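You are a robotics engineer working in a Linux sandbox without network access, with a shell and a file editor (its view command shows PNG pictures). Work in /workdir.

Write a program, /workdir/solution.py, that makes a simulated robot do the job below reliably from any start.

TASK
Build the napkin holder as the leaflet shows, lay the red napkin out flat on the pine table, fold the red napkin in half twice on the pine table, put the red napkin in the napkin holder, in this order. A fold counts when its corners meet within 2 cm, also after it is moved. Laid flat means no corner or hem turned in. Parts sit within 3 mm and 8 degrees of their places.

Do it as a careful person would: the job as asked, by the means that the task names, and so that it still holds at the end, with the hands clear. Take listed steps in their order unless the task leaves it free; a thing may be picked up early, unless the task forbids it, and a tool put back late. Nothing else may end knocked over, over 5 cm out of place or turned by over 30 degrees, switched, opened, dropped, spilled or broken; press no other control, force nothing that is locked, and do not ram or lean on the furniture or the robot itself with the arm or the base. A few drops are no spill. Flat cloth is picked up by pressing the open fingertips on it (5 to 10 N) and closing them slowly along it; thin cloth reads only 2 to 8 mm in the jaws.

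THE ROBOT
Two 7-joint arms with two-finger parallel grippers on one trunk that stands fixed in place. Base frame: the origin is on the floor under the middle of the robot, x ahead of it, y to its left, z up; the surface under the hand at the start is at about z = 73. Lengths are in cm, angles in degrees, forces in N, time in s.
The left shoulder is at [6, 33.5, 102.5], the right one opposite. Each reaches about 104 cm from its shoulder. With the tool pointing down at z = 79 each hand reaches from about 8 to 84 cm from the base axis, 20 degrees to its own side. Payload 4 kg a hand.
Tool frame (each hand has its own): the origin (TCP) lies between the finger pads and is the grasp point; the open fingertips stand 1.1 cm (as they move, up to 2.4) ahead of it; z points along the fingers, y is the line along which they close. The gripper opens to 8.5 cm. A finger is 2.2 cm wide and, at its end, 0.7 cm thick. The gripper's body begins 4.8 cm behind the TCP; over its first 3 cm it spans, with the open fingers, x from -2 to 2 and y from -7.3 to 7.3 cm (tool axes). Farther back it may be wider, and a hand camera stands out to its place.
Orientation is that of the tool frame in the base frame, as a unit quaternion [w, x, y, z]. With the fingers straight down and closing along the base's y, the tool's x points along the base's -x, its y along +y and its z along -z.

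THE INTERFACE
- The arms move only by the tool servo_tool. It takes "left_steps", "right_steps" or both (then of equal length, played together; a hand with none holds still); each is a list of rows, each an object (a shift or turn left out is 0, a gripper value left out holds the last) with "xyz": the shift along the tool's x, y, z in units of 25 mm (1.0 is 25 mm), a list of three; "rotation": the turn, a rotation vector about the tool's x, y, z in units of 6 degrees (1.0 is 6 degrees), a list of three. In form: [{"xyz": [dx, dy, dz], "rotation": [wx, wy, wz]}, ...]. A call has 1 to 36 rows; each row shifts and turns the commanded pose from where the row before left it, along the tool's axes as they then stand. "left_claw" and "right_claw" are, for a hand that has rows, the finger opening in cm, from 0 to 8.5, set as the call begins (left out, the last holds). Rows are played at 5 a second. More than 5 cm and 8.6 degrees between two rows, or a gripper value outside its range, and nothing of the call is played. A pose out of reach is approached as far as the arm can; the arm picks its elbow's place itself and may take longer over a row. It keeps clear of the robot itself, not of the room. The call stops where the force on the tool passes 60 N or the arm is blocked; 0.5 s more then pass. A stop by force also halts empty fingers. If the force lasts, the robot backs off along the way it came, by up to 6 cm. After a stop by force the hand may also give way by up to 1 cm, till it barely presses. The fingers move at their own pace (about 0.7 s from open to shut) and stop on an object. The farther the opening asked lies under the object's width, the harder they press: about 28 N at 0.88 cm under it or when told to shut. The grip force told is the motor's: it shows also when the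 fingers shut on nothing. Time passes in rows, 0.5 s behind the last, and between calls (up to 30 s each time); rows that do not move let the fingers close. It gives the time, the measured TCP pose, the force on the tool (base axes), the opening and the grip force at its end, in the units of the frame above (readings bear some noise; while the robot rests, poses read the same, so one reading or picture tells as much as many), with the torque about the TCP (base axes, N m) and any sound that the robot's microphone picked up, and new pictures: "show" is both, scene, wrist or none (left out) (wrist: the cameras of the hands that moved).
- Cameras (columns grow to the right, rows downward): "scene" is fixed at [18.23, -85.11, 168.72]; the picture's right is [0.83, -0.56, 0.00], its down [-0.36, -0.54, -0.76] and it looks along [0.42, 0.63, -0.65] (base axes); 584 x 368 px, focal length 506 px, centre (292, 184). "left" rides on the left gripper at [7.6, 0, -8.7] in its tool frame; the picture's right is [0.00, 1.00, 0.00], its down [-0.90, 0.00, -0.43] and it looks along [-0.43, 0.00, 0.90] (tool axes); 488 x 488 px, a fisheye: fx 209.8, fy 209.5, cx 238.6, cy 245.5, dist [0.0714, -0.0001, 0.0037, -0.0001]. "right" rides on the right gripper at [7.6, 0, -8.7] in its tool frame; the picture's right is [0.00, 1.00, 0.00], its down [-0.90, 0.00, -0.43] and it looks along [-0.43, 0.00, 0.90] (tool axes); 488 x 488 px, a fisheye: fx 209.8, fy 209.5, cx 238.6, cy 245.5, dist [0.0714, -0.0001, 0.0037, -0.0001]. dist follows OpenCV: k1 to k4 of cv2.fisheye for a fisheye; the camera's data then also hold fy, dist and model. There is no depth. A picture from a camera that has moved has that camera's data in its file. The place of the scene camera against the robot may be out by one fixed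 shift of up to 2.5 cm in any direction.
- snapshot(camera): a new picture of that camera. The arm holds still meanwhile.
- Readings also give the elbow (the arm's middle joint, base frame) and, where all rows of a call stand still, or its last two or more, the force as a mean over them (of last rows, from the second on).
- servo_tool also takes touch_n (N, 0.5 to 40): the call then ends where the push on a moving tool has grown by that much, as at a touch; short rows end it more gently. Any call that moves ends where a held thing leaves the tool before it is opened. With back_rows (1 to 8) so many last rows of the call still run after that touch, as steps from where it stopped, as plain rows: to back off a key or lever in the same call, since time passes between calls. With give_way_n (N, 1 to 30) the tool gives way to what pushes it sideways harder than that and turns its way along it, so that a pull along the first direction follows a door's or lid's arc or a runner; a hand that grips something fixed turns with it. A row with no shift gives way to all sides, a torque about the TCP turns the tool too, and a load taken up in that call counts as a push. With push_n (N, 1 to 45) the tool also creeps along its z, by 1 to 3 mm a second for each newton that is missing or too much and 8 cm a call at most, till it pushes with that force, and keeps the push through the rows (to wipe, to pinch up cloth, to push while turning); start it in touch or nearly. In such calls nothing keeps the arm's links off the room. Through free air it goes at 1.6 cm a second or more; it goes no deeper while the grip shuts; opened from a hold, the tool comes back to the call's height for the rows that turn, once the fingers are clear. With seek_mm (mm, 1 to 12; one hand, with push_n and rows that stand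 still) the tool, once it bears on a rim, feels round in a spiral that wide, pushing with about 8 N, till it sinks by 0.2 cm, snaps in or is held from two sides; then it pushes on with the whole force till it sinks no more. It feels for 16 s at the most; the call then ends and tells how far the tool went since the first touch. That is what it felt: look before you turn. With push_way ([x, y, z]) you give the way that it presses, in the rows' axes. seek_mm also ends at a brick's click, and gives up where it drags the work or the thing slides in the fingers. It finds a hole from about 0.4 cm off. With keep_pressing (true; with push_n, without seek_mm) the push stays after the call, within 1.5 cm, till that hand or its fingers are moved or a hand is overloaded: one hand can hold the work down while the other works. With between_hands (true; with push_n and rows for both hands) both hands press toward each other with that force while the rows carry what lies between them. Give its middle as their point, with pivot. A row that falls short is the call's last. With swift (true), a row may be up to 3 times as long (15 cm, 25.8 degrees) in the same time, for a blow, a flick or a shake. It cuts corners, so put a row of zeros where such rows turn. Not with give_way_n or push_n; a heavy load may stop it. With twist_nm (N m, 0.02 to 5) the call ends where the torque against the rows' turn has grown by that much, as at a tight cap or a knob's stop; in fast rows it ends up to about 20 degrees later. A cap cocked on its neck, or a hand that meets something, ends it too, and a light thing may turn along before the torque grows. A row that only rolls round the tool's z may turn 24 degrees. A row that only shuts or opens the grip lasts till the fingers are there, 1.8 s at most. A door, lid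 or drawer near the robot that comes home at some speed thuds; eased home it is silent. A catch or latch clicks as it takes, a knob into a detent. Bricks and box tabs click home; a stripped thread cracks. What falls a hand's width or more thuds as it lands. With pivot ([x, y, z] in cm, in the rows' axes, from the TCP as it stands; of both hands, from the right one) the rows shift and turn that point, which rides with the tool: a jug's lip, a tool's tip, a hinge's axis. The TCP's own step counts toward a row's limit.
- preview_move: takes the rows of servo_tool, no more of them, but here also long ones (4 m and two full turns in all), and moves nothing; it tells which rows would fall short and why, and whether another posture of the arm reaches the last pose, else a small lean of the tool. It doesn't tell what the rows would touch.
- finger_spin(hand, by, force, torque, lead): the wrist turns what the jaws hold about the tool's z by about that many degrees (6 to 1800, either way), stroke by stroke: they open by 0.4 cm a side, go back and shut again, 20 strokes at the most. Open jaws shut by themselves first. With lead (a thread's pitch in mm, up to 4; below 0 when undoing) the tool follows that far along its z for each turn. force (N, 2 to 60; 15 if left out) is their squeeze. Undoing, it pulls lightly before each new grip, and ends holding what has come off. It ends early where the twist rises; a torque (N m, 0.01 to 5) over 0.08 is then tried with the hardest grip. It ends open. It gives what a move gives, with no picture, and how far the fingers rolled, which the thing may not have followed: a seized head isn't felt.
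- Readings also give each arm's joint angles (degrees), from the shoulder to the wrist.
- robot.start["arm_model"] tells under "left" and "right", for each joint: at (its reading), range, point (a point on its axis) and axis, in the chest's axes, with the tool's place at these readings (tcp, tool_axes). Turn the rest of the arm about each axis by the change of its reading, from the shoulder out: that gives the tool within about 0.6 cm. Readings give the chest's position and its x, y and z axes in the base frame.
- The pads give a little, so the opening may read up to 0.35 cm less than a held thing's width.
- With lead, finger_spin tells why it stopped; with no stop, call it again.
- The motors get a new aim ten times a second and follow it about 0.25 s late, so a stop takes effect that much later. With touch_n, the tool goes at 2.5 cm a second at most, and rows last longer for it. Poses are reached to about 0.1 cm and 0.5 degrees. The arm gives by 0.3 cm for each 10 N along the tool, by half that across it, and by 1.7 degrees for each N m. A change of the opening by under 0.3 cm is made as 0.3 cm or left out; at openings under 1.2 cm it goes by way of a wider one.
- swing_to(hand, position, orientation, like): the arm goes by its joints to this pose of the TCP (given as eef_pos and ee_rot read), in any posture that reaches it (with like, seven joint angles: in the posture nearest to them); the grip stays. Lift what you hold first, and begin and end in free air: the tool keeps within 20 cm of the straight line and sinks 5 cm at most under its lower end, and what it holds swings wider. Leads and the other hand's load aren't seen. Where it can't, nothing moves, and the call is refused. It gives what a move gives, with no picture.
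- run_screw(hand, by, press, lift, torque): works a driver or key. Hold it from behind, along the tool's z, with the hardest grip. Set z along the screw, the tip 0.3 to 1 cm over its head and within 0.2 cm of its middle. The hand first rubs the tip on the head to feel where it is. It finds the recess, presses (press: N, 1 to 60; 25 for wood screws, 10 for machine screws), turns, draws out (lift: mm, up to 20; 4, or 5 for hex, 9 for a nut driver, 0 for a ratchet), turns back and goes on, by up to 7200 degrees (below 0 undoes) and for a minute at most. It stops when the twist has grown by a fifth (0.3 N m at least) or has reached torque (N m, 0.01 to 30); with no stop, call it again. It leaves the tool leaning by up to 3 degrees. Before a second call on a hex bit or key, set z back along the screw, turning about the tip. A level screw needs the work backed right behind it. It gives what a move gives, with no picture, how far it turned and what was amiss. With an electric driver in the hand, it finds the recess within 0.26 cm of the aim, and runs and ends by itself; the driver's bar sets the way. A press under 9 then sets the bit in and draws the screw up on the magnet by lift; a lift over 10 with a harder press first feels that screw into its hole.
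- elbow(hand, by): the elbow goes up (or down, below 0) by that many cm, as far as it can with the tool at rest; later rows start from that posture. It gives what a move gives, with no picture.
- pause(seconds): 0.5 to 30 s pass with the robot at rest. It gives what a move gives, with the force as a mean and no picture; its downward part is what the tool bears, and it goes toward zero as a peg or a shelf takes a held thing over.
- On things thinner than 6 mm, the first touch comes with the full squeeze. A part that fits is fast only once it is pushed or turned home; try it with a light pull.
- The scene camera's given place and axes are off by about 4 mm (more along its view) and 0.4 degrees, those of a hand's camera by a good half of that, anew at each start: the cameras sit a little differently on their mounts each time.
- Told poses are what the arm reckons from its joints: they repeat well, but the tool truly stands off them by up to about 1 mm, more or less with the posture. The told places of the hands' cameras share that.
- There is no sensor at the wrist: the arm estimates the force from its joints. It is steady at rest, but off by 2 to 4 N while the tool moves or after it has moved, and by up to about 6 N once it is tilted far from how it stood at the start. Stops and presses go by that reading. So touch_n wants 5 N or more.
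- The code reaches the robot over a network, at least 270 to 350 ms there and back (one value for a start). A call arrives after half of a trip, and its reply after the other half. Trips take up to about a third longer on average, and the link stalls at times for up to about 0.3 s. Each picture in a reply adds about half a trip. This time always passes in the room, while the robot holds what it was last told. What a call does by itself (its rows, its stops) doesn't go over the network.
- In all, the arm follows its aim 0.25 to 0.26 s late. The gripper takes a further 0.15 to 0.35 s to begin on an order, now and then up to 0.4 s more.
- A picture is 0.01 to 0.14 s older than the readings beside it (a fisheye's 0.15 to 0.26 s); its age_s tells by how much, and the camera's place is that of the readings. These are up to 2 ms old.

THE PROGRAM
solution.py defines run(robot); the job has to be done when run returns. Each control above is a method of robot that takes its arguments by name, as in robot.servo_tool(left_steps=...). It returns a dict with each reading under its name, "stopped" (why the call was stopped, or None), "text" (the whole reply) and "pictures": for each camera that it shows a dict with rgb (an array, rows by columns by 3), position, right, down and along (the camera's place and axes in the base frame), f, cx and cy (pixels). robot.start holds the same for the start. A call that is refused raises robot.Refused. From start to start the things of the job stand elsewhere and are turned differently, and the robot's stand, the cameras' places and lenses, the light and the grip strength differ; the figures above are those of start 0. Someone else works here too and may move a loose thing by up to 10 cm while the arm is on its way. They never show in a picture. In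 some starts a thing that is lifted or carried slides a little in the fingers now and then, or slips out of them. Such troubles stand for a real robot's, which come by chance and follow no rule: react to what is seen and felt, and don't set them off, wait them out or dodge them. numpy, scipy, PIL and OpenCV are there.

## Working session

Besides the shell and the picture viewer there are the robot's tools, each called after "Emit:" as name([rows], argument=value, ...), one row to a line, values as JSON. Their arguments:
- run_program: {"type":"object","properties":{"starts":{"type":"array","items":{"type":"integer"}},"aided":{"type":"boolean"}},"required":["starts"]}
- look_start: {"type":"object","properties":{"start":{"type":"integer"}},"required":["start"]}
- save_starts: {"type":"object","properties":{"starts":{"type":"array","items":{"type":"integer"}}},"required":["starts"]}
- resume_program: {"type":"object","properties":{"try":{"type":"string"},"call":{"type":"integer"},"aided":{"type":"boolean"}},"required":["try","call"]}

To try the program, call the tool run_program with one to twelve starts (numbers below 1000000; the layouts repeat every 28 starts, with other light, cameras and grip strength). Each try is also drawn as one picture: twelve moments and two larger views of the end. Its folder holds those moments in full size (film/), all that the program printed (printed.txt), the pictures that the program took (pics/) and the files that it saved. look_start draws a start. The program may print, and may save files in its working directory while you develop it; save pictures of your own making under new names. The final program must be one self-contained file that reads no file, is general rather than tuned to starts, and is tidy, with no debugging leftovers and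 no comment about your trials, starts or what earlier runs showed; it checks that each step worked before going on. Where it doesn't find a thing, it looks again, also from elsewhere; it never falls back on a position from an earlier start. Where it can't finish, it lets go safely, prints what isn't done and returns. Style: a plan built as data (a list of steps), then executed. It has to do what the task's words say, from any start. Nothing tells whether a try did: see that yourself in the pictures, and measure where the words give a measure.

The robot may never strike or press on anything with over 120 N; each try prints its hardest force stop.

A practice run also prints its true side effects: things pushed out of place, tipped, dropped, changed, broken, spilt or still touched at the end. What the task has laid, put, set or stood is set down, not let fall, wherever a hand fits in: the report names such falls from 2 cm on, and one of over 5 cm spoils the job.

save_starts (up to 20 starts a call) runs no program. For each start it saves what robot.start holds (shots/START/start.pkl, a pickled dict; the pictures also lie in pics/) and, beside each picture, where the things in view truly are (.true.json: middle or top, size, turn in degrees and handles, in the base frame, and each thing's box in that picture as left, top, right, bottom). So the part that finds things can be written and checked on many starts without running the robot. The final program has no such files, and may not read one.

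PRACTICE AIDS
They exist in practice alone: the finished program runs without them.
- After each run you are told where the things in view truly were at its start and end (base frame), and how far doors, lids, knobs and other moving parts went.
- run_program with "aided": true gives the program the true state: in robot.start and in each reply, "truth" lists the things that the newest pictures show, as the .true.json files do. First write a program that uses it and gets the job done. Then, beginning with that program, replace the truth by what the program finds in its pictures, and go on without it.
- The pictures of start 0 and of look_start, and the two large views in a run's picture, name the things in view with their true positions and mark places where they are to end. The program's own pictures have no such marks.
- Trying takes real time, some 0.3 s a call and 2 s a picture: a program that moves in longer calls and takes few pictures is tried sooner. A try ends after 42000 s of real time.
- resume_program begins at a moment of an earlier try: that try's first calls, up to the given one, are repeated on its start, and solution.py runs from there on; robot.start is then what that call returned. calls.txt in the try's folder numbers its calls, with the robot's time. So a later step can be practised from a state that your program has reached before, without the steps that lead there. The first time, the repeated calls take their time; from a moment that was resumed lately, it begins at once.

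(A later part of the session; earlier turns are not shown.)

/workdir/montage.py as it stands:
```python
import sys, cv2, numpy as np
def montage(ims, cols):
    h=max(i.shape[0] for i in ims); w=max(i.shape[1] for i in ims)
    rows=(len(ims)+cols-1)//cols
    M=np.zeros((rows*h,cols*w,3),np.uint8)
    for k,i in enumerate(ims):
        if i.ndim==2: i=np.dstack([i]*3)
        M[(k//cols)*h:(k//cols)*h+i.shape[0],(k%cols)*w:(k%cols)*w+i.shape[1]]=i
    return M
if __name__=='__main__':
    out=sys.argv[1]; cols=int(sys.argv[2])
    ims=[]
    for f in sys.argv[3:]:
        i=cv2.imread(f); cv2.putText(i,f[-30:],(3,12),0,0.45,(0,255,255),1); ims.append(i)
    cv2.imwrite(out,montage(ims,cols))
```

Emit:
run_program(starts=[0], aided=true)

```text
start 0: the program ran to its end; ended at 32 s after 11 calls; force stops 0; side effects: napkin is still touched; picture: runs/006_start0/film.png
truly, at the start (base frame, cm): napkin holder middle [71.3, -5.6, 75.0], turned -99.0 degrees; long picket fence middle [77.6, -35.0, 76.3], turned 72.0 degrees; long picket fence middle [74.9, -29.2, 76.3], turned -99.0 degrees; long picket fence middle [69.8, -28.4, 76.3], turned -99.0 degrees; turned green tree middle [62.5, -31.9, 77.4], turned 30.0 degrees; turned green tree middle [66.7, -40.5, 76.2], turned 153.0 degrees; turned green tree middle [52.2, -18.6, 76.2], turned 127.0 degrees; turned green tree middle [56.4, -25.2, 77.4], turned 179.0 degrees; red napkin middle [89.1, 25.2, 74.4], its own corners [[91.4, 28.7, 73.1], [98.2, 23.6, 74.1], [93.4, 14.5, 73.3], [77.2, 32.9, 73.2]], 34% lying open; pine table top [64.9, -26.4, 73.0], turned -100.0 degrees; napkin holder top [71.3, -5.6, 75.8], turned -99.0 degrees; brown project board middle [70.0, -13.8,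 73.6], turned -99.0 degrees
truly, at the end (base frame, cm): napkin holder middle [71.3, -5.6, 75.0], turned -99.0 degrees; long picket fence middle [77.6, -35.0, 76.3], turned 72.0 degrees; long picket fence middle [74.9, -29.2, 76.3], turned -99.0 degrees; long picket fence middle [69.8, -28.4, 76.3], turned -99.0 degrees; turned green tree middle [62.5, -31.9, 77.4], turned 30.0 degrees; turned green tree middle [66.7, -40.5, 76.2], turned 153.0 degrees; turned green tree middle [52.2, -18.6, 76.2], turned 127.0 degrees; turned green tree middle [56.4, -25.2, 77.4], turned 179.0 degrees; red napkin middle [56.7, 23.3, 74.6], its own corners [[50.3, 25.0, 73.7], [55.1, 18.5, 73.1], [43.8, 25.1, 74.5], [66.9, 26.5, 78.4]], 27% lying open; pine table top [64.9, -26.4, 73.0], turned -100.0 degrees; napkin holder top [71.3, -5.6, 75.8], turned -99.0 degrees; brown project board middle [70.0, -13.8, 73.6], turned -99.0 degrees
1  clock 3.1 real 1.9 None | left [79.46, 31.09, 82.23] w 4.05 g 0.0 F [0.7, -1.2, -1.0] j [-9, 59, -24, 60, 29, 46, 162]
2  clock 4.5 real 2.8 None | left [79.29, 30.98, 76.23] w 4.05 g 0.1 F [0.7, -0.2, 0.1] j [-8, 63, -22, 63, 32, 38, 159]
3  clock 6.2 real 6.2 None | left [79.86, 30.93, 75.43] w 4.05 g 0.5 F [-2.4, -0.1, 5.2] j [-7, 64, -22, 61, 31, 39, 159]
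    nap [[91.4, 28.7, 73.1], [98.2, 23.6, 74.1], [93.4, 14.5, 73.3], [77.3, 32.9, 73.2]] 0.34 77.6
4  clock 9.0 real 14.1 None | left [80.04, 30.75, 75.61] w 1.0 g 27.6 F [-1.0, -1.4, 7.4] j [-7, 64, -22, 62, 32, 38, 159]
5  clock 10.0 real 17.5 None | left [80.04, 30.75, 75.61] w 1.0 g 27.0 F [-0.9, -1.4, 7.4] j [-7, 64, -22, 62, 32, 38, 159]
    nap [[91.4, 28.7, 73.1], [98.2, 23.6, 74.1], [93.0, 14.3, 73.3], [77.7, 32.2, 73.2]] 0.33 77.7
6  clock 12.1 real 23.7 None | left [79.85, 31.0, 80.9] w 1.0 g 27.5 F [1.4, -0.3, -0.7] j [-8, 61, -24, 59, 30, 46, 162]
    nap [[91.4, 28.7, 73.1], [98.2, 23.6, 74.1], [91.6, 13.7, 73.3], [77.5, 32.5, 78.5]] 0.34 79.7
7  clock 18.2 real 38.6 None | left [60.04, 24.89, 119.15] w 1.0 g 26.7 F [1.3, -0.7, -1.4] j [8, 39, -2, 22, 2, 118, 171]
    nap [[60.4, 25.3, 91.6], [64.9, 20.1, 78.6], [54.8, 22.4, 89.8], [57.0, 26.4, 117.6]] 0.14 118.6
8  clock 20.9 real 44.9 None | right [55.0, -7.99, 95.04] w 8.53 g 0.0 F [-1.9, -0.8, -1.0] j [-40, 80, -89, 95, 33, 44, 147]
    nap [[60.6, 25.5, 91.5], [64.1, 19.4, 78.6], [55.0, 23.0, 89.8], [57.1, 26.4, 117.6]] 0.14 118.6
9  clock 24.0 real 52.5 None | left [45.05, 25.06, 107.96] w 1.0 g 27.3 F [1.2, -0.9, -1.0] j [7, 12, -6, 87, 1, 81, 168]
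    nap [[44.9, 24.5, 80.6], [55.1, 18.5, 73.4], [37.8, 22.0, 79.0], [42.1, 26.6, 106.4]] 0.16 107.5
10  clock 28.9 real 66.1 None | left [69.91, 24.95, 79.86] w 1.0 g 26.8 F [-0.2, -0.6, -0.3] j [4, 60, -8, 56, 8, 65, 169]
    nap [[50.3, 25.0, 73.7], [55.1, 18.5, 73.1], [43.8, 25.1, 74.5], [66.9, 26.4, 78.4]] 0.27 79.7
11  clock 31.5 real 75.3 None | right [55.03, 14.99, 105.0] w 8.53 g 0.1 F [-0.3, -0.4, -2.0] j [22, 56, -64, 38, 38, 86, 123]
    nap [[50.3, 25.0, 73.7], [55.1, 18.5, 73.1], [43.8, 25.1, 74.5], [66.9, 26.5, 78.4]] 0.27 79.8
```

```bash
cd /workdir; P=$(ls -d runs/* | tail -1)/pics; python3 montage.py v/a.png 4 $(ls $P/*.png | grep -v 000_)
```

```text
(no output)
```

View /workdir/v/a.png

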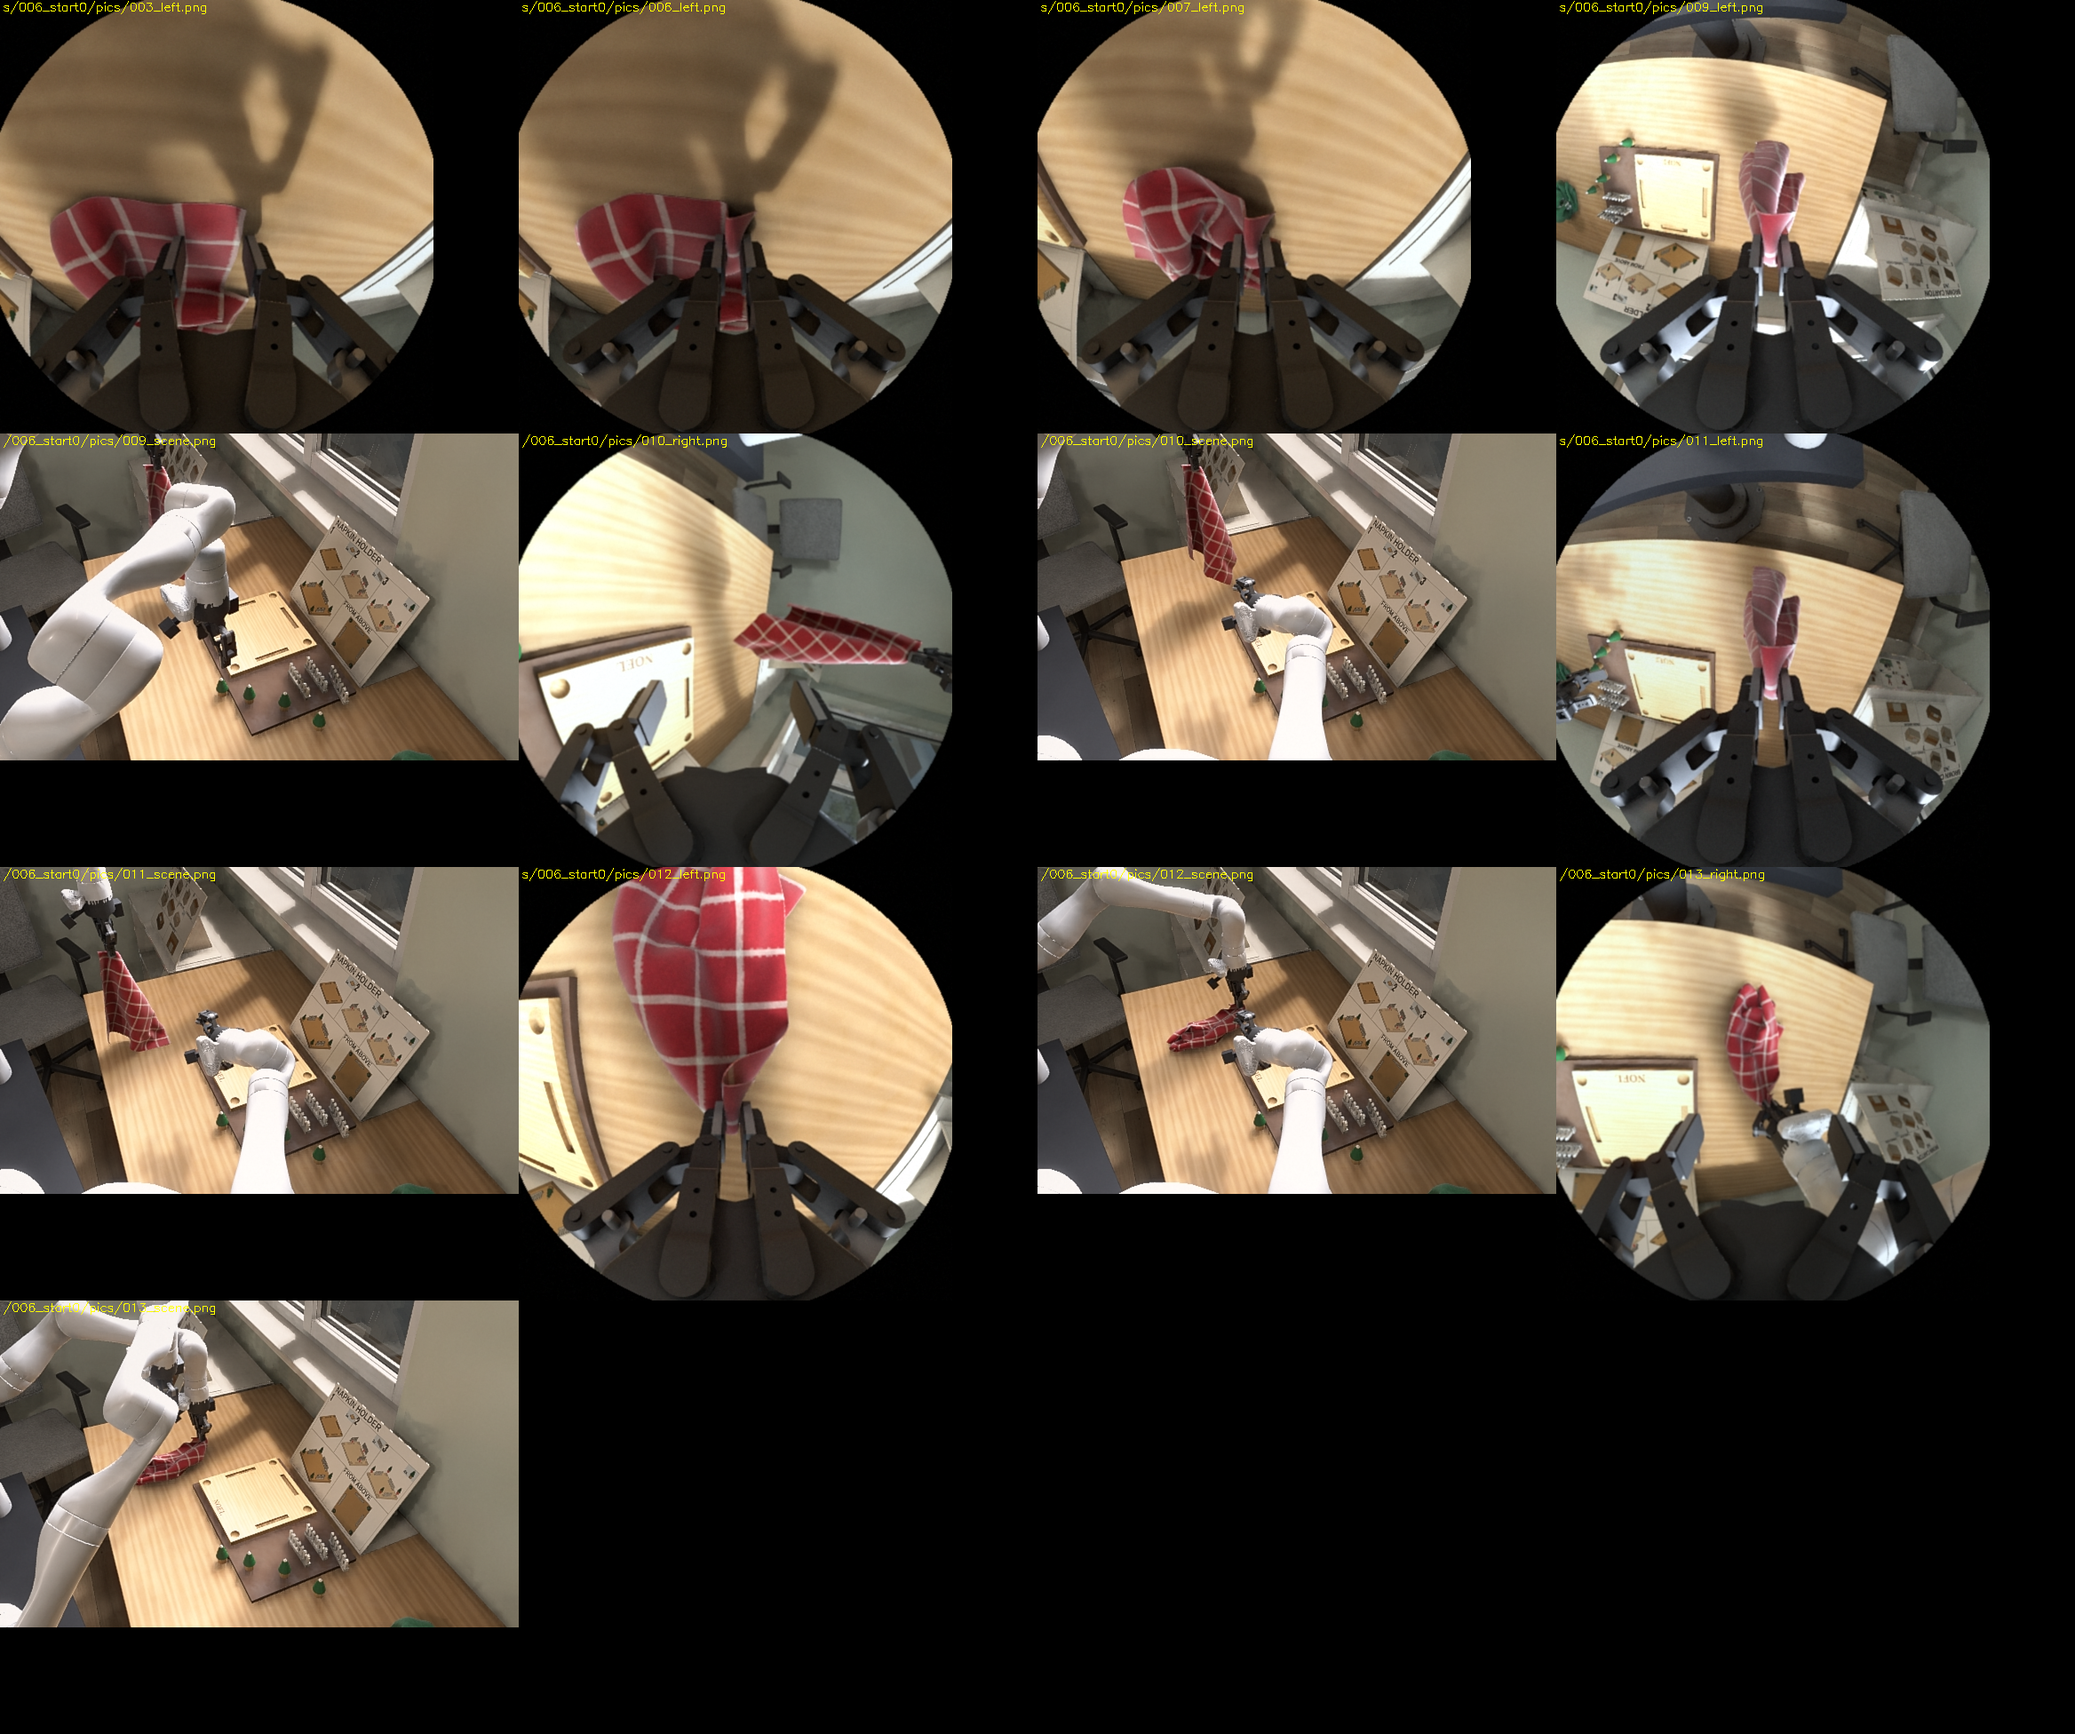

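```bash
cd /workdir; mkdir -p src; cat > src/a_base.py <<'E'
"""Builds the napkin holder, lays the red napkin flat, folds it twice and puts it in the holder.

Lengths are in cm and angles in degrees; places are in the robot's base frame.
"""
import itertools
from dataclasses import dataclass, field

import cv2
import numpy as np
from scipy import ndimage, optimize
from scipy.spatial.transform import Rotation

TABLE_Z = 73.0
HANDS = ("left", "right")
OTHER = {"left": "right", "right": "left"}
SHOULDER = {"left": np.array([6.0, 33.5, 102.5]), "right": np.array([6.0, -33.5, 102.5])}
WRIST_TO_TCP = 31.0
WRIST_REACH = 72.0
UP = np.array([0.0, 0.0, 1.0])
DOWN = np.diag([-1.0, 1.0, -1.0])


class Trouble(Exception):
    """A step can't be finished."""


# ---------------------------------------------------------------- geometry

def unit(v):
    v = np.asarray(v, float)
    return v / max(np.linalg.norm(v), 1e-9)


def norm(v):
    return float(np.linalg.norm(v))


def heading(v):
    return float(np.degrees(np.arctan2(v[1], v[0])))


def toward(angle):
    """The level unit vector with that heading."""
    return np.array([np.cos(np.radians(angle)), np.sin(np.radians(angle)), 0.0])


def wrap(angle, period=360.0):
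    return (angle + period / 2) % period - period / 2


def at(xy, z):
    return np.array([xy[0], xy[1], z], float)


def turn(axis, angle):
    return Rotation.from_rotvec(unit(axis) * np.radians(angle)).as_matrix()


def rotation(vector):
    """The rotation matrix of a rotation vector in degrees."""
    return Rotation.from_rotvec(np.radians(vector)).as_matrix()


def rotation_vector(R):
    return np.degrees(Rotation.from_matrix(R).as_rotvec())


def attitude(yaw, lean=0.0, lean_heading=0.0):
    """Tool axes: fingers down, camera toward `yaw`, then the fingers swung out toward `lean_heading`."""
    return turn(toward(lean_heading - 90), lean) @ turn(UP, yaw + 180) @ DOWN


def split_attitude(R):
    """The yaw and the lean (a level rotation vector) that `attitude` would build R from."""
    axis = np.cross(-UP, R[:, 2])
    lean = unit(axis) * np.degrees(np.arctan2(norm(axis), -R[2, 2]))
    return heading((rotation(-lean) @ R)[:, 0]), lean


def wrist_of(p, R):
    return np.asarray(p) - WRIST_TO_TCP * R[:, 2]


def stretch(hand, p, R):
    """How far the wrist is from the shoulder at this tool pose."""
    return norm(wrist_of(p, R) - SHOULDER[hand])


def bearing(hand, p):
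    return heading(np.asarray(p)[:2] - SHOULDER[hand][:2])


def lean_to_reach(hand, p, yaw, lean_heading, least=0.0, reach=WRIST_REACH - 2):
    """The attitude with the least lean toward that heading with which the hand reaches p, or None."""
    for lean in np.arange(least, 66.0, 1.0):
        R = attitude(yaw, lean, lean_heading)
        if stretch(hand, p, R) <= reach:
            return R
    return None
E
cat > src/b_rig.py <<'E'


# ---------------------------------------------------------------- the arms

class Rig:
    """Absolute moves and pictures on top of the robot's relative rows."""

    def __init__(self, robot):
        self.robot = robot
        self.reading = robot.start
        self.mounts = {hand: np.zeros(6) for hand in HANDS}

    def call(self, control, **arguments):
        reply = getattr(self.robot, control)(**arguments)
        if "left_eef_pos" in reply:
            self.reading = reply
        return reply

    def pose(self, hand):
        w, x, y, z = self.reading[hand + "_ee_rot"]
        return np.array(self.reading[hand + "_eef_pos"], float), Rotation.from_quat([x, y, z, w]).as_matrix()

    def place(self, hand):
        return self.pose(hand)[0]

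    def opening(self, hand):
        return self.reading[hand + "_width"]

    def force(self, hand):
        return np.array(self.reading[hand + "_contact_force"], float)

    def joints(self, hand):
        return np.array(self.reading[hand + "_joint angles"], float)

    def _wound_yaw(self, hand):
        """The present yaw, with the whole turns that keep the last joint's stop out of any yaw change."""
        p, R = self.pose(hand)
        roll = self.joints(hand)[6] * (-1 if hand == "left" else 1)
        guess = bearing(hand, wrist_of(p, R)) + roll
        return guess + wrap(split_attitude(R)[0] - guess)

    def paths(self, ways, step, swivel):
        """Row-by-row poses through each hand's waypoints; the hands pass their waypoints together."""
        keys = {}
        for hand, way in ways.items():
            p, R = self.pose(hand)
            keys[hand] = [np.r_[p, self._wound_yaw(hand), split_attitude(R)[1]]]
            for p, goal in way:
                R = R if goal is None else goal
                yaw, lean = split_attitude(R)
                last, middle = keys[hand][-1][3], bearing(hand, wrist_of(p, R))
                near = abs(wrap(yaw - last)) < 40
                keys[hand].append(np.r_[p, last + wrap(yaw - last) if near else middle + wrap(yaw - middle), lean])
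        poses = {hand: [self.pose(hand)] for hand in ways}
        for k in range(len(next(iter(ways.values())))):
            legs = {hand: keys[hand][k + 1] - keys[hand][k] for hand in ways}
            count = int(max(max(norm(d[:3]) / step, (abs(d[3]) + norm(d[4:])) / swivel) for d in legs.values())) + 1
            for hand, i in itertools.product(ways, range(1, count + 1)):
                key = keys[hand][k] + legs[hand] * i / count
                poses[hand].append((key[:3], rotation(key[4:]) @ attitude(key[3])))
        return poses

    @staticmethod
    def rows(poses):
        return [{"xyz": (R0.T @ (p1 - p0) / 2.5).tolist(), "rotation": (rotation_vector(R0.T @ R1) / 6).tolist()}
                for (p0, R0), (p1, R1) in zip(poses, poses[1:])]

    def follow(self, ways, step=4.0, swivel=8.0, claws=None, **options):
        """Moves the hands through their waypoints (place, attitude or None); tells why it stopped, if it did."""
        rows = {hand: self.rows(poses) for hand, poses in self.paths(ways, step, swivel).items()}
        claws = {hand + "_claw": float(width) for hand, width in (claws or {}).items()}
        for first in range(0, len(next(iter(rows.values()))), 36):
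            steps = {hand + "_steps": part[first:first + 36] for hand, part in rows.items()}
            stopped = self.call("servo_tool", **steps, **claws, **options)["stopped"]
            if stopped:
                return stopped
        return None

    def move(self, hand, p, R=None, claw=None, **options):
        return self.follow({hand: [(np.asarray(p, float), R)]}, claws=None if claw is None else {hand: claw}, **options)

    def shift(self, hand, by, **options):
        return self.move(hand, self.place(hand) + by, **options)

    def stay(self, hands, count=1, claw=None, **options):
        """Rows that stand still, for the fingers to move or the tool to press."""
        for hand in hands:
            options[hand + "_steps"] = [{"xyz": [0, 0, 0]}] * count
            if claw is not None:
                options[hand + "_claw"] = float(claw)
        return self.call("servo_tool", **options)["stopped"]
E
cat > dev/dv.py <<'E'
# development helpers: loads the sources, logs every call to log.txt
import glob, time, pickle
for _f in sorted(glob.glob('/workdir/src/*.py')): exec(compile(open(_f).read(),_f,'exec'))
class Spy:
    def __init__(s,robot):
        s._r=robot; s.start=robot.start; s.Refused=robot.Refused; s.truth=robot.start.get('truth'); s.n=0; s.t0=time.time(); s.f=open('log.txt','w')
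    def say(s,*a): print(*a,file=s.f,flush=True)
    def things(s,name): return [t for t in s.truth or [] if name in t['name']]
    def nap(s): return s.things('red napkin')[0]
    def corners(s): return np.array(s.nap()['own_corners'])
    def __getattr__(s,name):
        def f(**kw):
            r=getattr(s._r,name)(**kw); s.n+=1
            if r.get('truth'):
                names={t['name'] for t in r['truth']}
                s.truth=r['truth']+[t for t in s.truth or [] if t['name'] not in names]
            hs=[h for h in HANDS if h+'_steps' in kw or kw.get('hand')==h]
            o={k:(len(v) if k.endswith('steps') else np.round(v,2).tolist() if not isinstance(v,str) else v) for k,v in kw.items()}
            if 'clock' in r:
                s.say(s.n,name[:5],o,'t',r['clock'],'real',round(time.time()-s.t0),(r['stopped'] or '')[:90],*[f"| {h[0]} {r[h+'_eef_pos']} w {r[h+'_width']} g {r[h+'_grip_force']} F {r[h+'_contact_force']} j {np.round(r[h+'_joint angles']).astype(int).tolist()}" for h in hs],*[f'{k}={v}' for k,v in r.items() if 'sound' in k or 'heard' in k])
            else: s.say(s.n,name,o,r['text'][:200])
            if r['pictures']:
                s.last=r['pictures']
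                pickle.dump((r['pictures'],r.get('truth')),open(f'pic_{s.n:03d}.pkl','wb'))
            return r
        return f
def shot(spy,cam='scene',tag=''):
    r=spy.snapshot(camera=cam)
    if spy.things('red napkin'):
        c=spy.corners(); d=lambda a,b:round(norm(c[a]-c[b]),1)
        print(spy.n,tag,c.tolist(),spy.nap()['lies_open'],'top',spy.nap()['top_z'],'sides',d(0,1),d(1,2),d(2,3),d(3,0),'diag',d(0,2),d(1,3))
    return r['pictures'][cam]
E
cat > dev/show.py <<'E'
# show.py RUN|last cols scale n1 n2 ... : montage of the pictures of those calls
import sys,glob,pickle,cv2,numpy as np
sys.path.insert(0,'/workdir'); from montage import montage
run=sorted(glob.glob('/workdir/runs/*'+(sys.argv[1] if sys.argv[1]!='last' else '')+'*'))[-1]
cols=int(sys.argv[2]); sc=float(sys.argv[3]); ims=[]
fs=sorted(glob.glob(run+'/pic_*.pkl'))
want=sys.argv[4:]
for f in fs:
    n=int(f[-7:-4])
    if want and not any((int(w.split('-')[0])<=n<=int(w.split('-')[-1])) for w in want): continue
    for c,p in pickle.load(open(f,'rb'))[0].items():
        i=cv2.resize(p['rgb'][...,::-1],None,fx=sc,fy=sc,interpolation=cv2.INTER_AREA if sc<1 else cv2.INTER_CUBIC); cv2.putText(i,f'{n} {c}',(3,14),0,0.5,(0,255,255),1); ims.append(i)
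cv2.imwrite('/workdir/v/a.png',montage(ims,cols)); print(run,len(ims))
E
cat > dev/cl.py <<'E'
exec(open('/workdir/dev/dv.py').read())
def pinch(rig,h,g,R,w=3.5,F=7,steps=(0,),z0=73.0):
    z=R[:,2]; lean=np.arccos(-z[2])
    tip=at(g,z0+1.1*np.sin(lean))
    p=tip-z*2.25
    rig.move(h,p+[0,0,7],R,claw=w)
    rig.move(h,p+[0,0,0.8],R,step=2)
    rig.stay([h],5,push_n=F,push_way=(R.T@-UP).tolist())
    a=rig.place(h)
    for s in steps: rig.stay([h],4,push_n=F,claw=s,push_way=(R.T@-UP).tolist())
    print('pinch',h,'off',np.round(a-p,2),np.round(rig.place(h)-p,2),'w',rig.opening(h))
    rig.shift(h,[0,0,1.5],step=1)
def radial(h,p,least=0):
    b=bearing(h,p); return lean_to_reach(h,p,b,b,least)
E
cat > solution.py <<'E'
exec(open('/workdir/dev/cl.py').read())
def run(robot):
    spy=Spy(robot); rig=Rig(spy)
    rig.follow({'left':[([55,30,100],attitude(0,10))],'right':[([45,-20,100],attitude(20,10))]})
    c=spy.corners(); m=np.array(spy.nap()['centre'])
    k=np.argmin(c[:,0]); d=unit((m-c[k])[:2])
    g=c[k][:2]+3.0*d
    pinch(rig,'left',g,radial('left',at(g,75.3)))
    rig.follow({'left':[([70,32,100],attitude(0,15)),([60,32,119],attitude(0,30))]},step=2.5)
    shot(spy,tag='hang')
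    rig.follow({'left':[([35,15,116],attitude(0,0)),([50,22,95],attitude(0,0)),([65,32,79],attitude(0,0)),([72,38,77],attitude(0,0))]},step=2.5)
    shot(spy,tag='laid')
    rig.move('right',[48,12,100],attitude(45,15,45))
    shot(spy,'right')
E
```

```text
(no output)
```

Emit:
run_program(starts=[0,1,2], aided=true)

```text
start 0: the program ran to its end; ended at 33 s after 13 calls; force stops 0; side effects: napkin is still touched; picture: runs/007_start0/film.png
truly, at the start (base frame, cm): napkin holder middle [71.3, -5.6, 75.0], turned -99.0 degrees; long picket fence middle [77.6, -35.0, 76.3], turned 72.0 degrees; long picket fence middle [74.9, -29.2, 76.3], turned -99.0 degrees; long picket fence middle [69.8, -28.4, 76.3], turned -99.0 degrees; turned green tree middle [62.5, -31.9, 77.4], turned 30.0 degrees; turned green tree middle [66.7, -40.5, 76.2], turned 153.0 degrees; turned green tree middle [52.2, -18.6, 76.2], turned 127.0 degrees; turned green tree middle [56.4, -25.2, 77.4], turned 179.0 degrees; red napkin middle [89.1, 25.2, 74.4], its own corners [[91.4, 28.7, 73.1], [98.2, 23.6, 74.1], [93.4, 14.5, 73.3], [77.2, 32.9, 73.2]], 34% lying open; pine table top [64.9, -26.4, 73.0], turned -100.0 degrees; napkin holder top [71.3, -5.6, 75.8], turned -99.0 degrees; brown project board middle [70.0, -13.8, 73.6], turned -99.0 degrees
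truly, at the end (base frame, cm): napkin holder middle [71.3, -5.6, 75.0], turned -99.0 degrees; long picket fence middle [77.6, -35.0, 76.3], turned 72.0 degrees; long picket fence middle [74.9, -29.2, 76.3], turned -99.0 degrees; long picket fence middle [69.8, -28.4, 76.3], turned -99.0 degrees; turned green tree middle [62.5, -31.9, 77.4], turned 30.0 degrees; turned green tree middle [66.7, -40.5, 76.2], turned 153.0 degrees; turned green tree middle [52.2, -18.6, 76.2], turned 127.0 degrees; turned green tree middle [56.4, -25.2, 77.4], turned 179.0 degrees; red napkin middle [58.9, 25.7, 73.9], its own corners [[48.6, 31.5, 73.7], [51.5, 6.0, 73.5], [45.8, 30.6, 73.1], [70.1, 39.0, 73.6]], 45% lying open; pine table top [64.9, -26.4, 73.0], turned -100.0 degrees; napkin holder top [71.3, -5.6, 75.8], turned -99.0 degrees; carton leaflet middle [89.1, 77.3, 86.3], turned -100.0 degrees; brown project board middle [70.0, -13.8, 73.6], turned -99.0 degrees
pinch left off [ 0.1  -0.04  0.12] [ 0.19 -0.23  0.22] w 0.15
8 hang [[61.1, 31.1, 92.0], [66.3, 29.9, 77.5], [56.6, 37.2, 89.2], [60.1, 32.8, 115.3]] 0.14 top 118.0 sides 15.5 16.9 26.7 23.4 diag 8.1 38.4
11 laid [[48.6, 31.5, 73.7], [51.5, 6.0, 73.5], [45.8, 30.6, 73.1], [70.1, 39.0, 73.6]] 0.45 top 76.7 sides 25.7 25.3 25.7 22.8 diag 3.0 37.9
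13  [[48.6, 31.5, 73.7], [51.5, 6.0, 73.5], [45.8, 30.6, 73.1], [70.1, 39.0, 73.6]] 0.45 top 76.7 sides 25.7 25.3 25.7 22.8 diag 3.0 37.9

start 1: the program crashed; ended at 6 s after 1 calls; force stops 0; side effects: none; picture: runs/007_start1/film.png
truly, at the start (base frame, cm): napkin holder middle [67.8, -4.9, 75.0], turned -97.0 degrees; long picket fence middle [77.2, -29.2, 76.3], turned -97.0 degrees; long picket fence middle [69.1, -28.1, 76.3], turned 11.0 degrees; long picket fence middle [62.1, -33.0, 76.3], turned 179.0 degrees; turned green tree middle [57.8, -27.0, 77.4], turned 123.0 degrees; turned green tree middle [58.1, -39.7, 76.2], turned 85.0 degrees; turned green tree middle [45.6, -19.1, 76.2], turned 147.0 degrees; turned green tree middle [50.3, -27.2, 77.4], turned 69.0 degrees; red napkin middle [79.5, 31.6, 74.8], its own corners [[83.2, 34.3, 73.1], [85.4, 26.6, 73.3], [78.5, 23.2, 73.1], [72.9, 42.2, 73.2]], 28% lying open; pine table top [61.9, -25.7, 73.0], turned -97.0 degrees; napkin holder top [67.8, -4.9, 75.8], turned -97.0 degrees; brown project board middle [66.7, -13.2, 73.6], turned -97.0 degrees
truly, at the end (base frame, cm): napkin holder middle [67.8, -4.9, 75.0], turned -97.0 degrees; long picket fence middle [77.2, -29.2, 76.3], turned -97.0 degrees; long picket fence middle [69.1, -28.1, 76.3], turned 11.0 degrees; long picket fence middle [62.1, -33.0, 76.3], turned 179.0 degrees; turned green tree middle [57.8, -27.0, 77.4], turned 123.0 degrees; turned green tree middle [58.1, -39.7, 76.2], turned 85.0 degrees; turned green tree middle [45.6, -19.1, 76.2], turned 147.0 degrees; turned green tree middle [50.3, -27.2, 77.4], turned 69.0 degrees; red napkin middle [79.5, 31.6, 74.8], its own corners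 [[83.2, 34.3, 73.1], [85.4, 26.6, 73.3], [78.5, 23.2, 73.1], [72.9, 42.2, 73.2]], 28% lying open; pine table top [61.9, -25.7, 73.0], turned -97.0 degrees; napkin holder top [67.8, -4.9, 75.8], turned -97.0 degrees; brown project board middle [66.7, -13.2, 73.6], turned -97.0 degrees
<string>:3: RuntimeWarning: invalid value encountered in arccos
Traceback (most recent call last):
  File "solution.py", line 8, in run
    pinch(rig,'left',g,radial('left',at(g,75.3)))
    ~~~~~^^^^^^^^^^^^^^^^^^^^^^^^^^^^^^^^^^^^^^^^
  File "<string>", line 6, in pinch
  File "/workdir/src/b_rig.py", line 80, in move
    return self.follow({hand: [(np.asarray(p, float), R)]}, claws=None if claw is None else {hand: claw}, **options)
           ~~~~~~~~~~~^^^^^^^^^^^^^^^^^^^^^^^^^^^^^^^^^^^^^^^^^^^^^^^^^^^^^^^^^^^^^^^^^^^^^^^^^^^^^^^^^^^^^^^^^^^^^^
  File "/workdir/src/b_rig.py", line 70, in follow
    rows = {hand: self.rows(poses) for hand, poses in self.paths(ways, step, swivel).items()}
                                                      ~~~~~~~~~~^^^^^^^^^^^^^^^^^^^^
  File "/workdir/src/b_rig.py", line 57, in paths
    count = int(max(max(norm(d[:3]) / step, (abs(d[3]) + norm(d[4:])) / swivel) for d in legs.values())) + 1
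            ~~~^^^^^^^^^^^^^^^^^^^^^^^^^^^^^^^^^^^^^^^^^^^^^^^^^^^^^^^^^^^^^^^^^^^^^^^^^^^^^^^^^^^^^^^^^
ValueError: cannot convert float NaN to integer

start 2: the program ran to its end; ended at 38 s after 13 calls; force stops 0; side effects: napkin is still touched; picture: runs/007_start2/film.png
truly, at the start (base frame, cm): napkin holder middle [66.6, -3.2, 75.0], turned -95.0 degrees; long picket fence middle [68.8, -38.4, 75.1], turned 155.0 degrees; long picket fence middle [72.0, -26.5, 76.3], turned -95.0 degrees; long picket fence middle [62.9, -23.1, 76.3], turned -149.0 degrees; turned green tree middle [76.7, -29.4, 77.4], turned 173.0 degrees; turned green tree middle [58.9, -40.7, 74.3], turned -136.0 degrees; turned green tree middle [54.4, -19.4, 77.4], turned -122.0 degrees; turned green tree middle [54.9, -27.3, 77.4], turned 177.0 degrees; red napkin middle [85.5, 27.2, 74.5], its own corners [[88.8, 30.2, 73.1], [92.7, 23.7, 73.5], [87.0, 14.4, 73.2], [76.0, 36.8, 73.1]], 35% lying open; pine table top [62.4, -24.5, 73.0], turned -95.0 degrees; napkin holder top [66.6, -3.2, 75.8], turned -95.0 degrees; brown project board middle [65.9, -11.4, 73.6], turned -95.0 degrees
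truly, at the end (base frame, cm): napkin holder middle [66.6, -3.2, 75.0], turned -95.0 degrees; long picket fence middle [68.8, -38.4, 75.1], turned 155.0 degrees; long picket fence middle [72.0, -26.5, 76.3], turned -95.0 degrees; long picket fence middle [62.9, -23.1, 76.3], turned -149.0 degrees; turned green tree middle [76.7, -29.4, 77.4], turned 173.0 degrees; turned green tree middle [58.9, -40.7, 74.3], turned -136.0 degrees; turned green tree middle [54.4, -19.4, 77.4], turned -122.0 degrees; turned green tree middle [54.9, -27.3, 77.4], turned 177.0 degrees; red napkin middle [58.2, 27.0, 74.1], its own corners [[49.3, 30.1, 73.2], [49.1, 7.7, 73.4], [51.9, 28.4, 73.1], [70.3, 39.5, 73.8]], 44% lying open; pine table top [62.4, -24.5, 73.0], turned -95.0 degrees; napkin holder top [66.6, -3.2, 75.8], turned -95.0 degrees; brown project board middle [65.9, -11.4, 73.6], turned -95.0 degrees; carton leaflet middle [76.9, 81.0, 86.3], turned -95.0 degrees
pinch left off [ 0.09 -0.04  0.1 ] [ 0.26 -0.08  0.26] w 0.51
8 hang [[59.9, 33.2, 92.3], [64.0, 27.1, 77.6], [64.6, 33.8, 89.6], [60.1, 33.1, 115.2]] 0.13 top 117.9 sides 16.4 13.8 26.0 22.9 diag 5.5 38.3
11 laid [[49.3, 30.1, 73.2], [49.1, 7.7, 73.4], [51.9, 28.4, 73.1], [70.3, 39.5, 73.7]] 0.44 top 76.8 sides 22.4 20.9 21.5 23.0 diag 3.1 38.2
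13  [[49.3, 30.1, 73.2], [49.1, 7.7, 73.4], [51.9, 28.4, 73.1], [70.3, 39.5, 73.8]] 0.44 top 76.7 sides 22.4 20.9 21.5 23.0 diag 3.1 38.2
```

```bash
cd /workdir; cut -c1-260 runs/007_start0/log.txt; python3 dev/show.py 007_start0 3 1; cp v/a.png v/b.png;  python3 dev/show.py 007_start2 3 1; python3 -c "
import cv2,numpy as np
cv2.imwrite('v/a.png',np.vstack([cv2.imread('v/b.png'),cv2.imread('v/a.png')]))"
```

```text
1 servo {'left_steps': 24, 'right_steps': 24} t 5.5 real 3  | l [55.02, 30.05, 99.93] w 8.53 g 0.0 F [2.1, -2.2, -0.8] j [6, 20, 3, 91, -1, 59, -3] | r [45.05, -20.05, 100.04] w 8.53 g 0.0 F [0.0, -0.1, -0.8] j [-13, 15, -42, 104, 17, 57, -16]
2 servo {'left_steps': 8, 'left_claw': 3.5} t 7.9 real 5  | l [79.48, 31.27, 82.53] w 3.52 g 0.0 F [1.2, -0.6, -0.9] j [2, 65, 3, 37, -3, 69, 2]
3 servo {'left_steps': 4} t 9.5 real 6  | l [79.38, 31.23, 76.13] w 3.52 g 0.0 F [2.4, -0.5, 0.4] j [2, 70, 3, 40, -3, 63, 2]
4 servo {'push_n': 7, 'push_way': [-0.14, 0.0, 0.99], 'left_steps': 5} t 11.3 real 9  | l [79.51, 31.24, 75.5] w 3.52 g 0.8 F [-0.4, -0.5, 7.1] j [2, 70, 3, 40, -3, 62, 2]
5 servo {'push_n': 7, 'push_way': [-0.14, 0.0, 0.99], 'left_steps': 4, 'left_claw': 0.0} t 13.5 real 15  | l [79.6, 31.05, 75.6] w 0.15 g 27.8 F [1.3, -2.4, 6.8] j [2, 70, 3, 39, -3, 62, 2]
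6 servo {'left_steps': 2} t 14.6 real 18  | l [79.38, 31.28, 76.4] w 0.15 g 28.3 F [1.6, -1.2, -1.0] j [2, 69, 3, 40, -3, 63, 2]
7 servo {'left_steps': 20} t 19.4 real 32  | l [60.18, 31.88, 119.15] w 0.15 g 27.7 F [2.0, 0.2, -2.3] j [4, 10, 3, 76, 0, 64, -1]
8 snapshot {'camera': 'scene'} taken
9 servo {'left_steps': 36} t 27.9 real 58  | l [68.59, 35.04, 77.94] w 0.15 g 27.5 F [0.3, 0.1, -0.2] j [-3, 58, -2, 63, 2, 59, 1]
10 servo {'left_steps': 2} t 29.2 real 62  | l [71.99, 38.1, 76.97] w 0.15 g 28.0 F [-0.3, -0.5, -1.1] j [-5, 64, -2, 52, 2, 64, 3]
11 snapshot {'camera': 'scene'} taken
12 servo {'right_steps': 9} t 32.4 real 72  | r [47.89, 12.09, 99.78] w 8.53 g 0.1 F [-1.0, -0.1, -1.1] j [26, 40, -42, 70, 31, 66, -22]
13 snapshot {'camera': 'right'} taken
/workdir/runs/007_start0 3
/workdir/runs/007_start2 3
```

View /workdir/v/a.png

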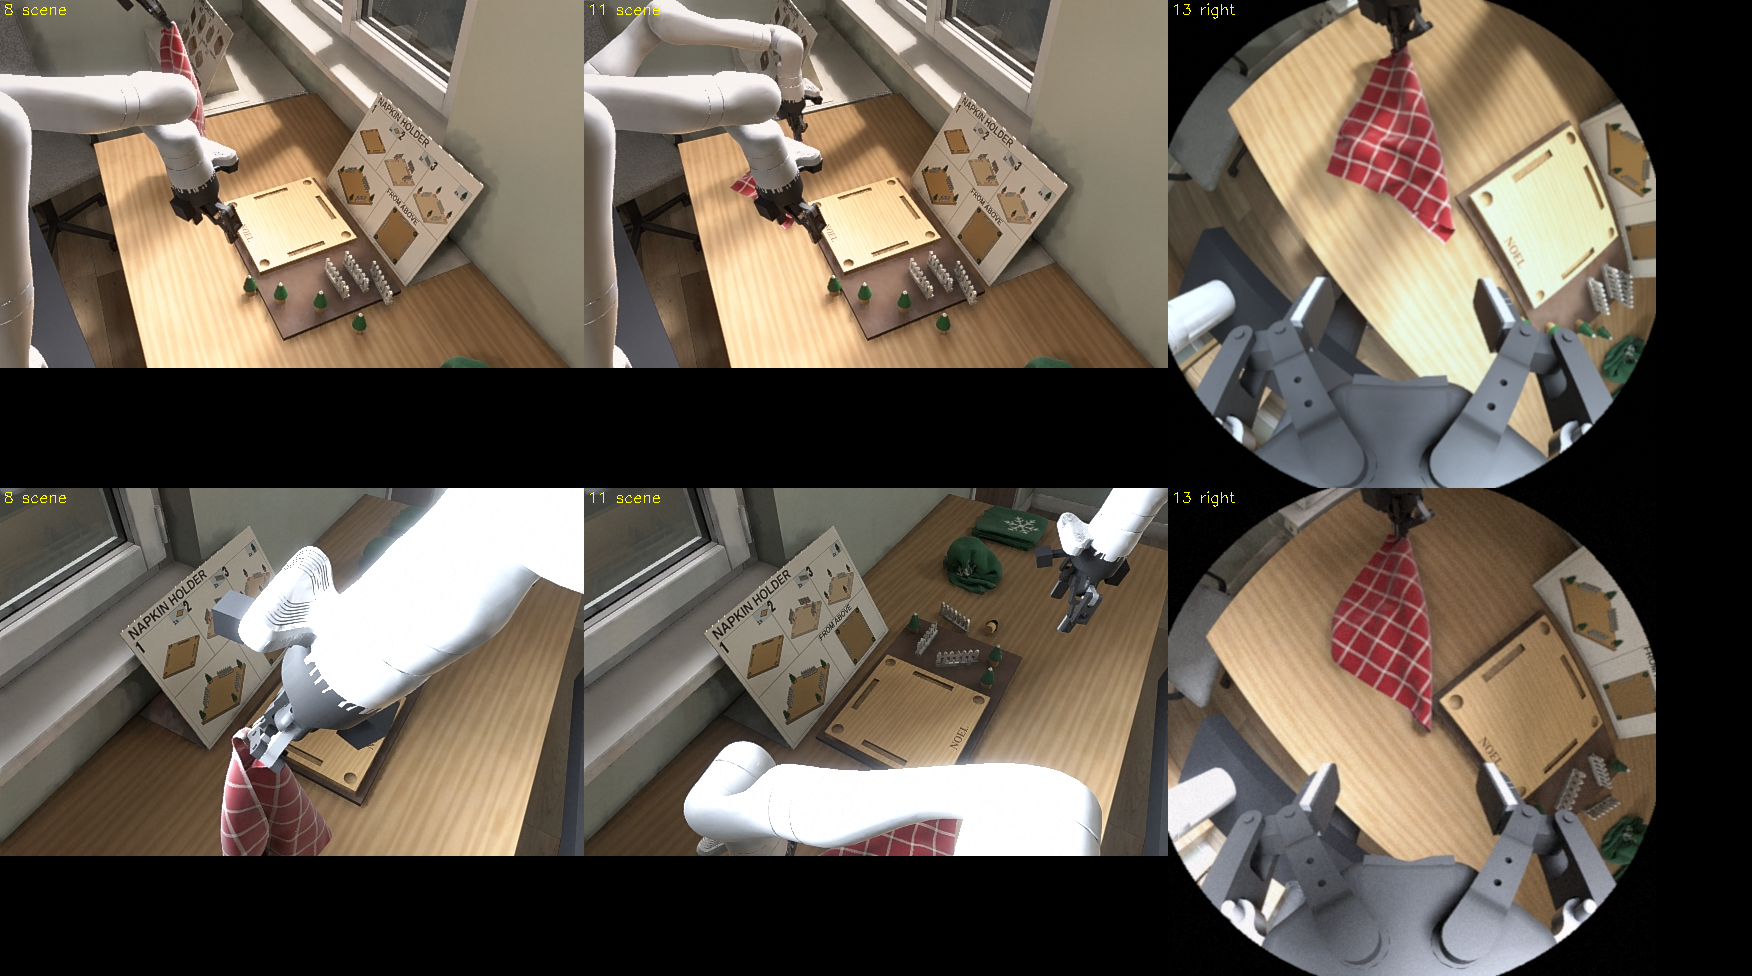

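```bash
cd /workdir; sed -i 's/lean=np.arccos(-z\[2\])/lean=np.arccos(min(1,-z[2]))/' dev/cl.py; cat > solution.py <<'E'
exec(open('/workdir/dev/cl.py').read())
def run(robot):
    spy=Spy(robot); rig=Rig(spy)
    rig.move('left',[72,25,77])
    shot(spy,'right')
    c=spy.corners(); m=np.array(spy.nap()['centre'])
    d=unit((m-c[2])[:2])
    g=c[2][:2]+2.8*d
    pinch(rig,'right',g,radial('right',at(g,75.3)))
    shot(spy,'right')
    def both(l,r): return {'left':[(p,attitude(0,15,0)) for p in l],'right':[(p,attitude(45,25,45)) for p in r]}
    rig.follow(both([[62,36,108]],[[48,18,108]]),step=2.5)
    shot(spy,'scene')
    for w in (24,25,26,27,28):
        rig.follow(both([[45,16+w,108]],[[45,16,108]]),step=2.5)
        print(w,rig.force('left'),rig.force('right'),rig.opening('left'),rig.opening('right'))
    shot(spy,'scene')
    w=26
    way=[(36,106),(40,100),(60,80),(64,77),(68,76)]
    rig.follow(both([[x,16+w,z] for x,z in way],[[x,16,z] for x,z in way]),step=2)
    shot(spy,'scene')
    rig.stay(HANDS,4,claw=4)
    rig.follow({h:[(rig.place(h)+[0,0,10],None)] for h in HANDS})
    rig.follow({'left':[([52,30,100],attitude(0,20))],'right':[([45,-30,100],attitude(20,10))]})
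    shot(spy,'left')
E
```

```text
(no output)
```

Emit:
resume_program(try="007_start0", call=12, aided=true)

```text
start 0: the program ran to its end; ended at 70 s after 22 calls; force stops 0; side effects: none; picture: runs/008_start0/film.png
truly, at the start (base frame, cm): napkin holder middle [71.3, -5.6, 75.0], turned -99.0 degrees; long picket fence middle [77.6, -35.0, 76.3], turned 72.0 degrees; long picket fence middle [74.9, -29.2, 76.3], turned -99.0 degrees; long picket fence middle [69.8, -28.4, 76.3], turned -99.0 degrees; turned green tree middle [62.5, -31.9, 77.4], turned 30.0 degrees; turned green tree middle [66.7, -40.5, 76.2], turned 153.0 degrees; turned green tree middle [52.2, -18.6, 76.2], turned 127.0 degrees; turned green tree middle [56.4, -25.2, 77.4], turned 179.0 degrees; red napkin middle [89.1, 25.2, 74.4], its own corners [[91.4, 28.7, 73.1], [98.2, 23.6, 74.1], [93.4, 14.5, 73.3], [77.2, 32.9, 73.2]], 34% lying open; pine table top [64.9, -26.4, 73.0], turned -100.0 degrees; napkin holder top [71.3, -5.6, 75.8], turned -99.0 degrees; brown project board middle [70.0, -13.8, 73.6], turned -99.0 degrees
truly, at the end (base frame, cm): napkin holder middle [71.3, -5.6, 75.0], turned -99.0 degrees; long picket fence middle [77.6, -35.0, 76.3], turned 72.0 degrees; long picket fence middle [74.9, -29.2, 76.3], turned -99.0 degrees; long picket fence middle [69.8, -28.4, 76.3], turned -99.0 degrees; turned green tree middle [62.5, -31.9, 77.4], turned 30.0 degrees; turned green tree middle [66.7, -40.5, 76.2], turned 153.0 degrees; turned green tree middle [52.2, -18.6, 76.2], turned 127.0 degrees; turned green tree middle [56.4, -25.2, 77.4], turned 179.0 degrees; red napkin middle [53.3, 40.5, 73.9], its own corners [[48.1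, 54.6, 73.1], [47.4, 32.1, 73.2], [43.9, 51.0, 74.3], [68.9, 44.1, 73.2]], 40% lying open; pine table top [64.9, -26.4, 73.0], turned -100.0 degrees; napkin holder top [71.3, -5.6, 75.8], turned -99.0 degrees; brown project board middle [70.0, -13.8, 73.6], turned -99.0 degrees
2  [[50.8, 33.5, 73.1], [50.4, 5.9, 73.5], [47.3, 31.8, 73.2], [70.8, 26.4, 74.1]] 0.42 top 76.3 sides 27.6 26.1 24.1 21.2 diag 3.9 28.9
pinch right off [-0.47 -5.8  10.95] [-0.35 -5.77  9.53] w 0.0
8  [[50.8, 33.5, 73.1], [50.4, 5.9, 73.5], [47.3, 31.8, 73.2], [70.8, 26.5, 74.1]] 0.42 top 76.3 sides 27.6 26.1 24.1 21.2 diag 3.9 29.0
10  [[58.3, 39.9, 80.3], [58.6, 24.1, 73.6], [54.2, 35.5, 78.4], [61.1, 37.1, 104.1]] 0.15 top 106.3 sides 17.2 13.1 26.7 24.1 diag 6.3 33.2
24 [ 1.7 -1.3 -1.6] [-0.3 -0.1 -2.5] 0.15 0.0
25 [ 1.5 -0.7 -1.3] [-1.1  1.3 -1.6] 0.15 0.0
26 [ 2.1 -1.3 -1. ] [-0.9  0.5 -2.7] 0.15 0.0
27 [ 1.9 -0.7 -0.8] [-1.1  0.5 -2.2] 0.15 0.0
28 [ 1.7 -0.6 -0.4] [-1.5 -0.4 -1.6] 0.15 0.0
16  [[41.4, 47.2, 80.0], [49.8, 30.6, 73.4], [37.2, 46.8, 78.5], [44.1, 45.0, 104.2]] 0.15 top 106.4 sides 19.7 21.1 26.7 24.4 diag 4.5 34.5
18  [[47.4, 54.5, 73.1], [47.4, 32.1, 73.3], [43.6, 50.6, 75.3], [66.8, 43.4, 73.3]] 0.39 top 77.2 sides 22.4 19.0 24.4 22.4 diag 5.9 22.5
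22  [[48.1, 54.6, 73.1], [47.4, 32.1, 73.2], [43.9, 51.0, 74.3], [68.9, 44.1, 73.2]] 0.4 top 76.9 sides 22.5 19.3 26.0 23.3 diag 5.7 24.6
```

```bash
cd /workdir; python3 dev/show.py last 3 1
```

```text
/workdir/runs/008_start0 6
```

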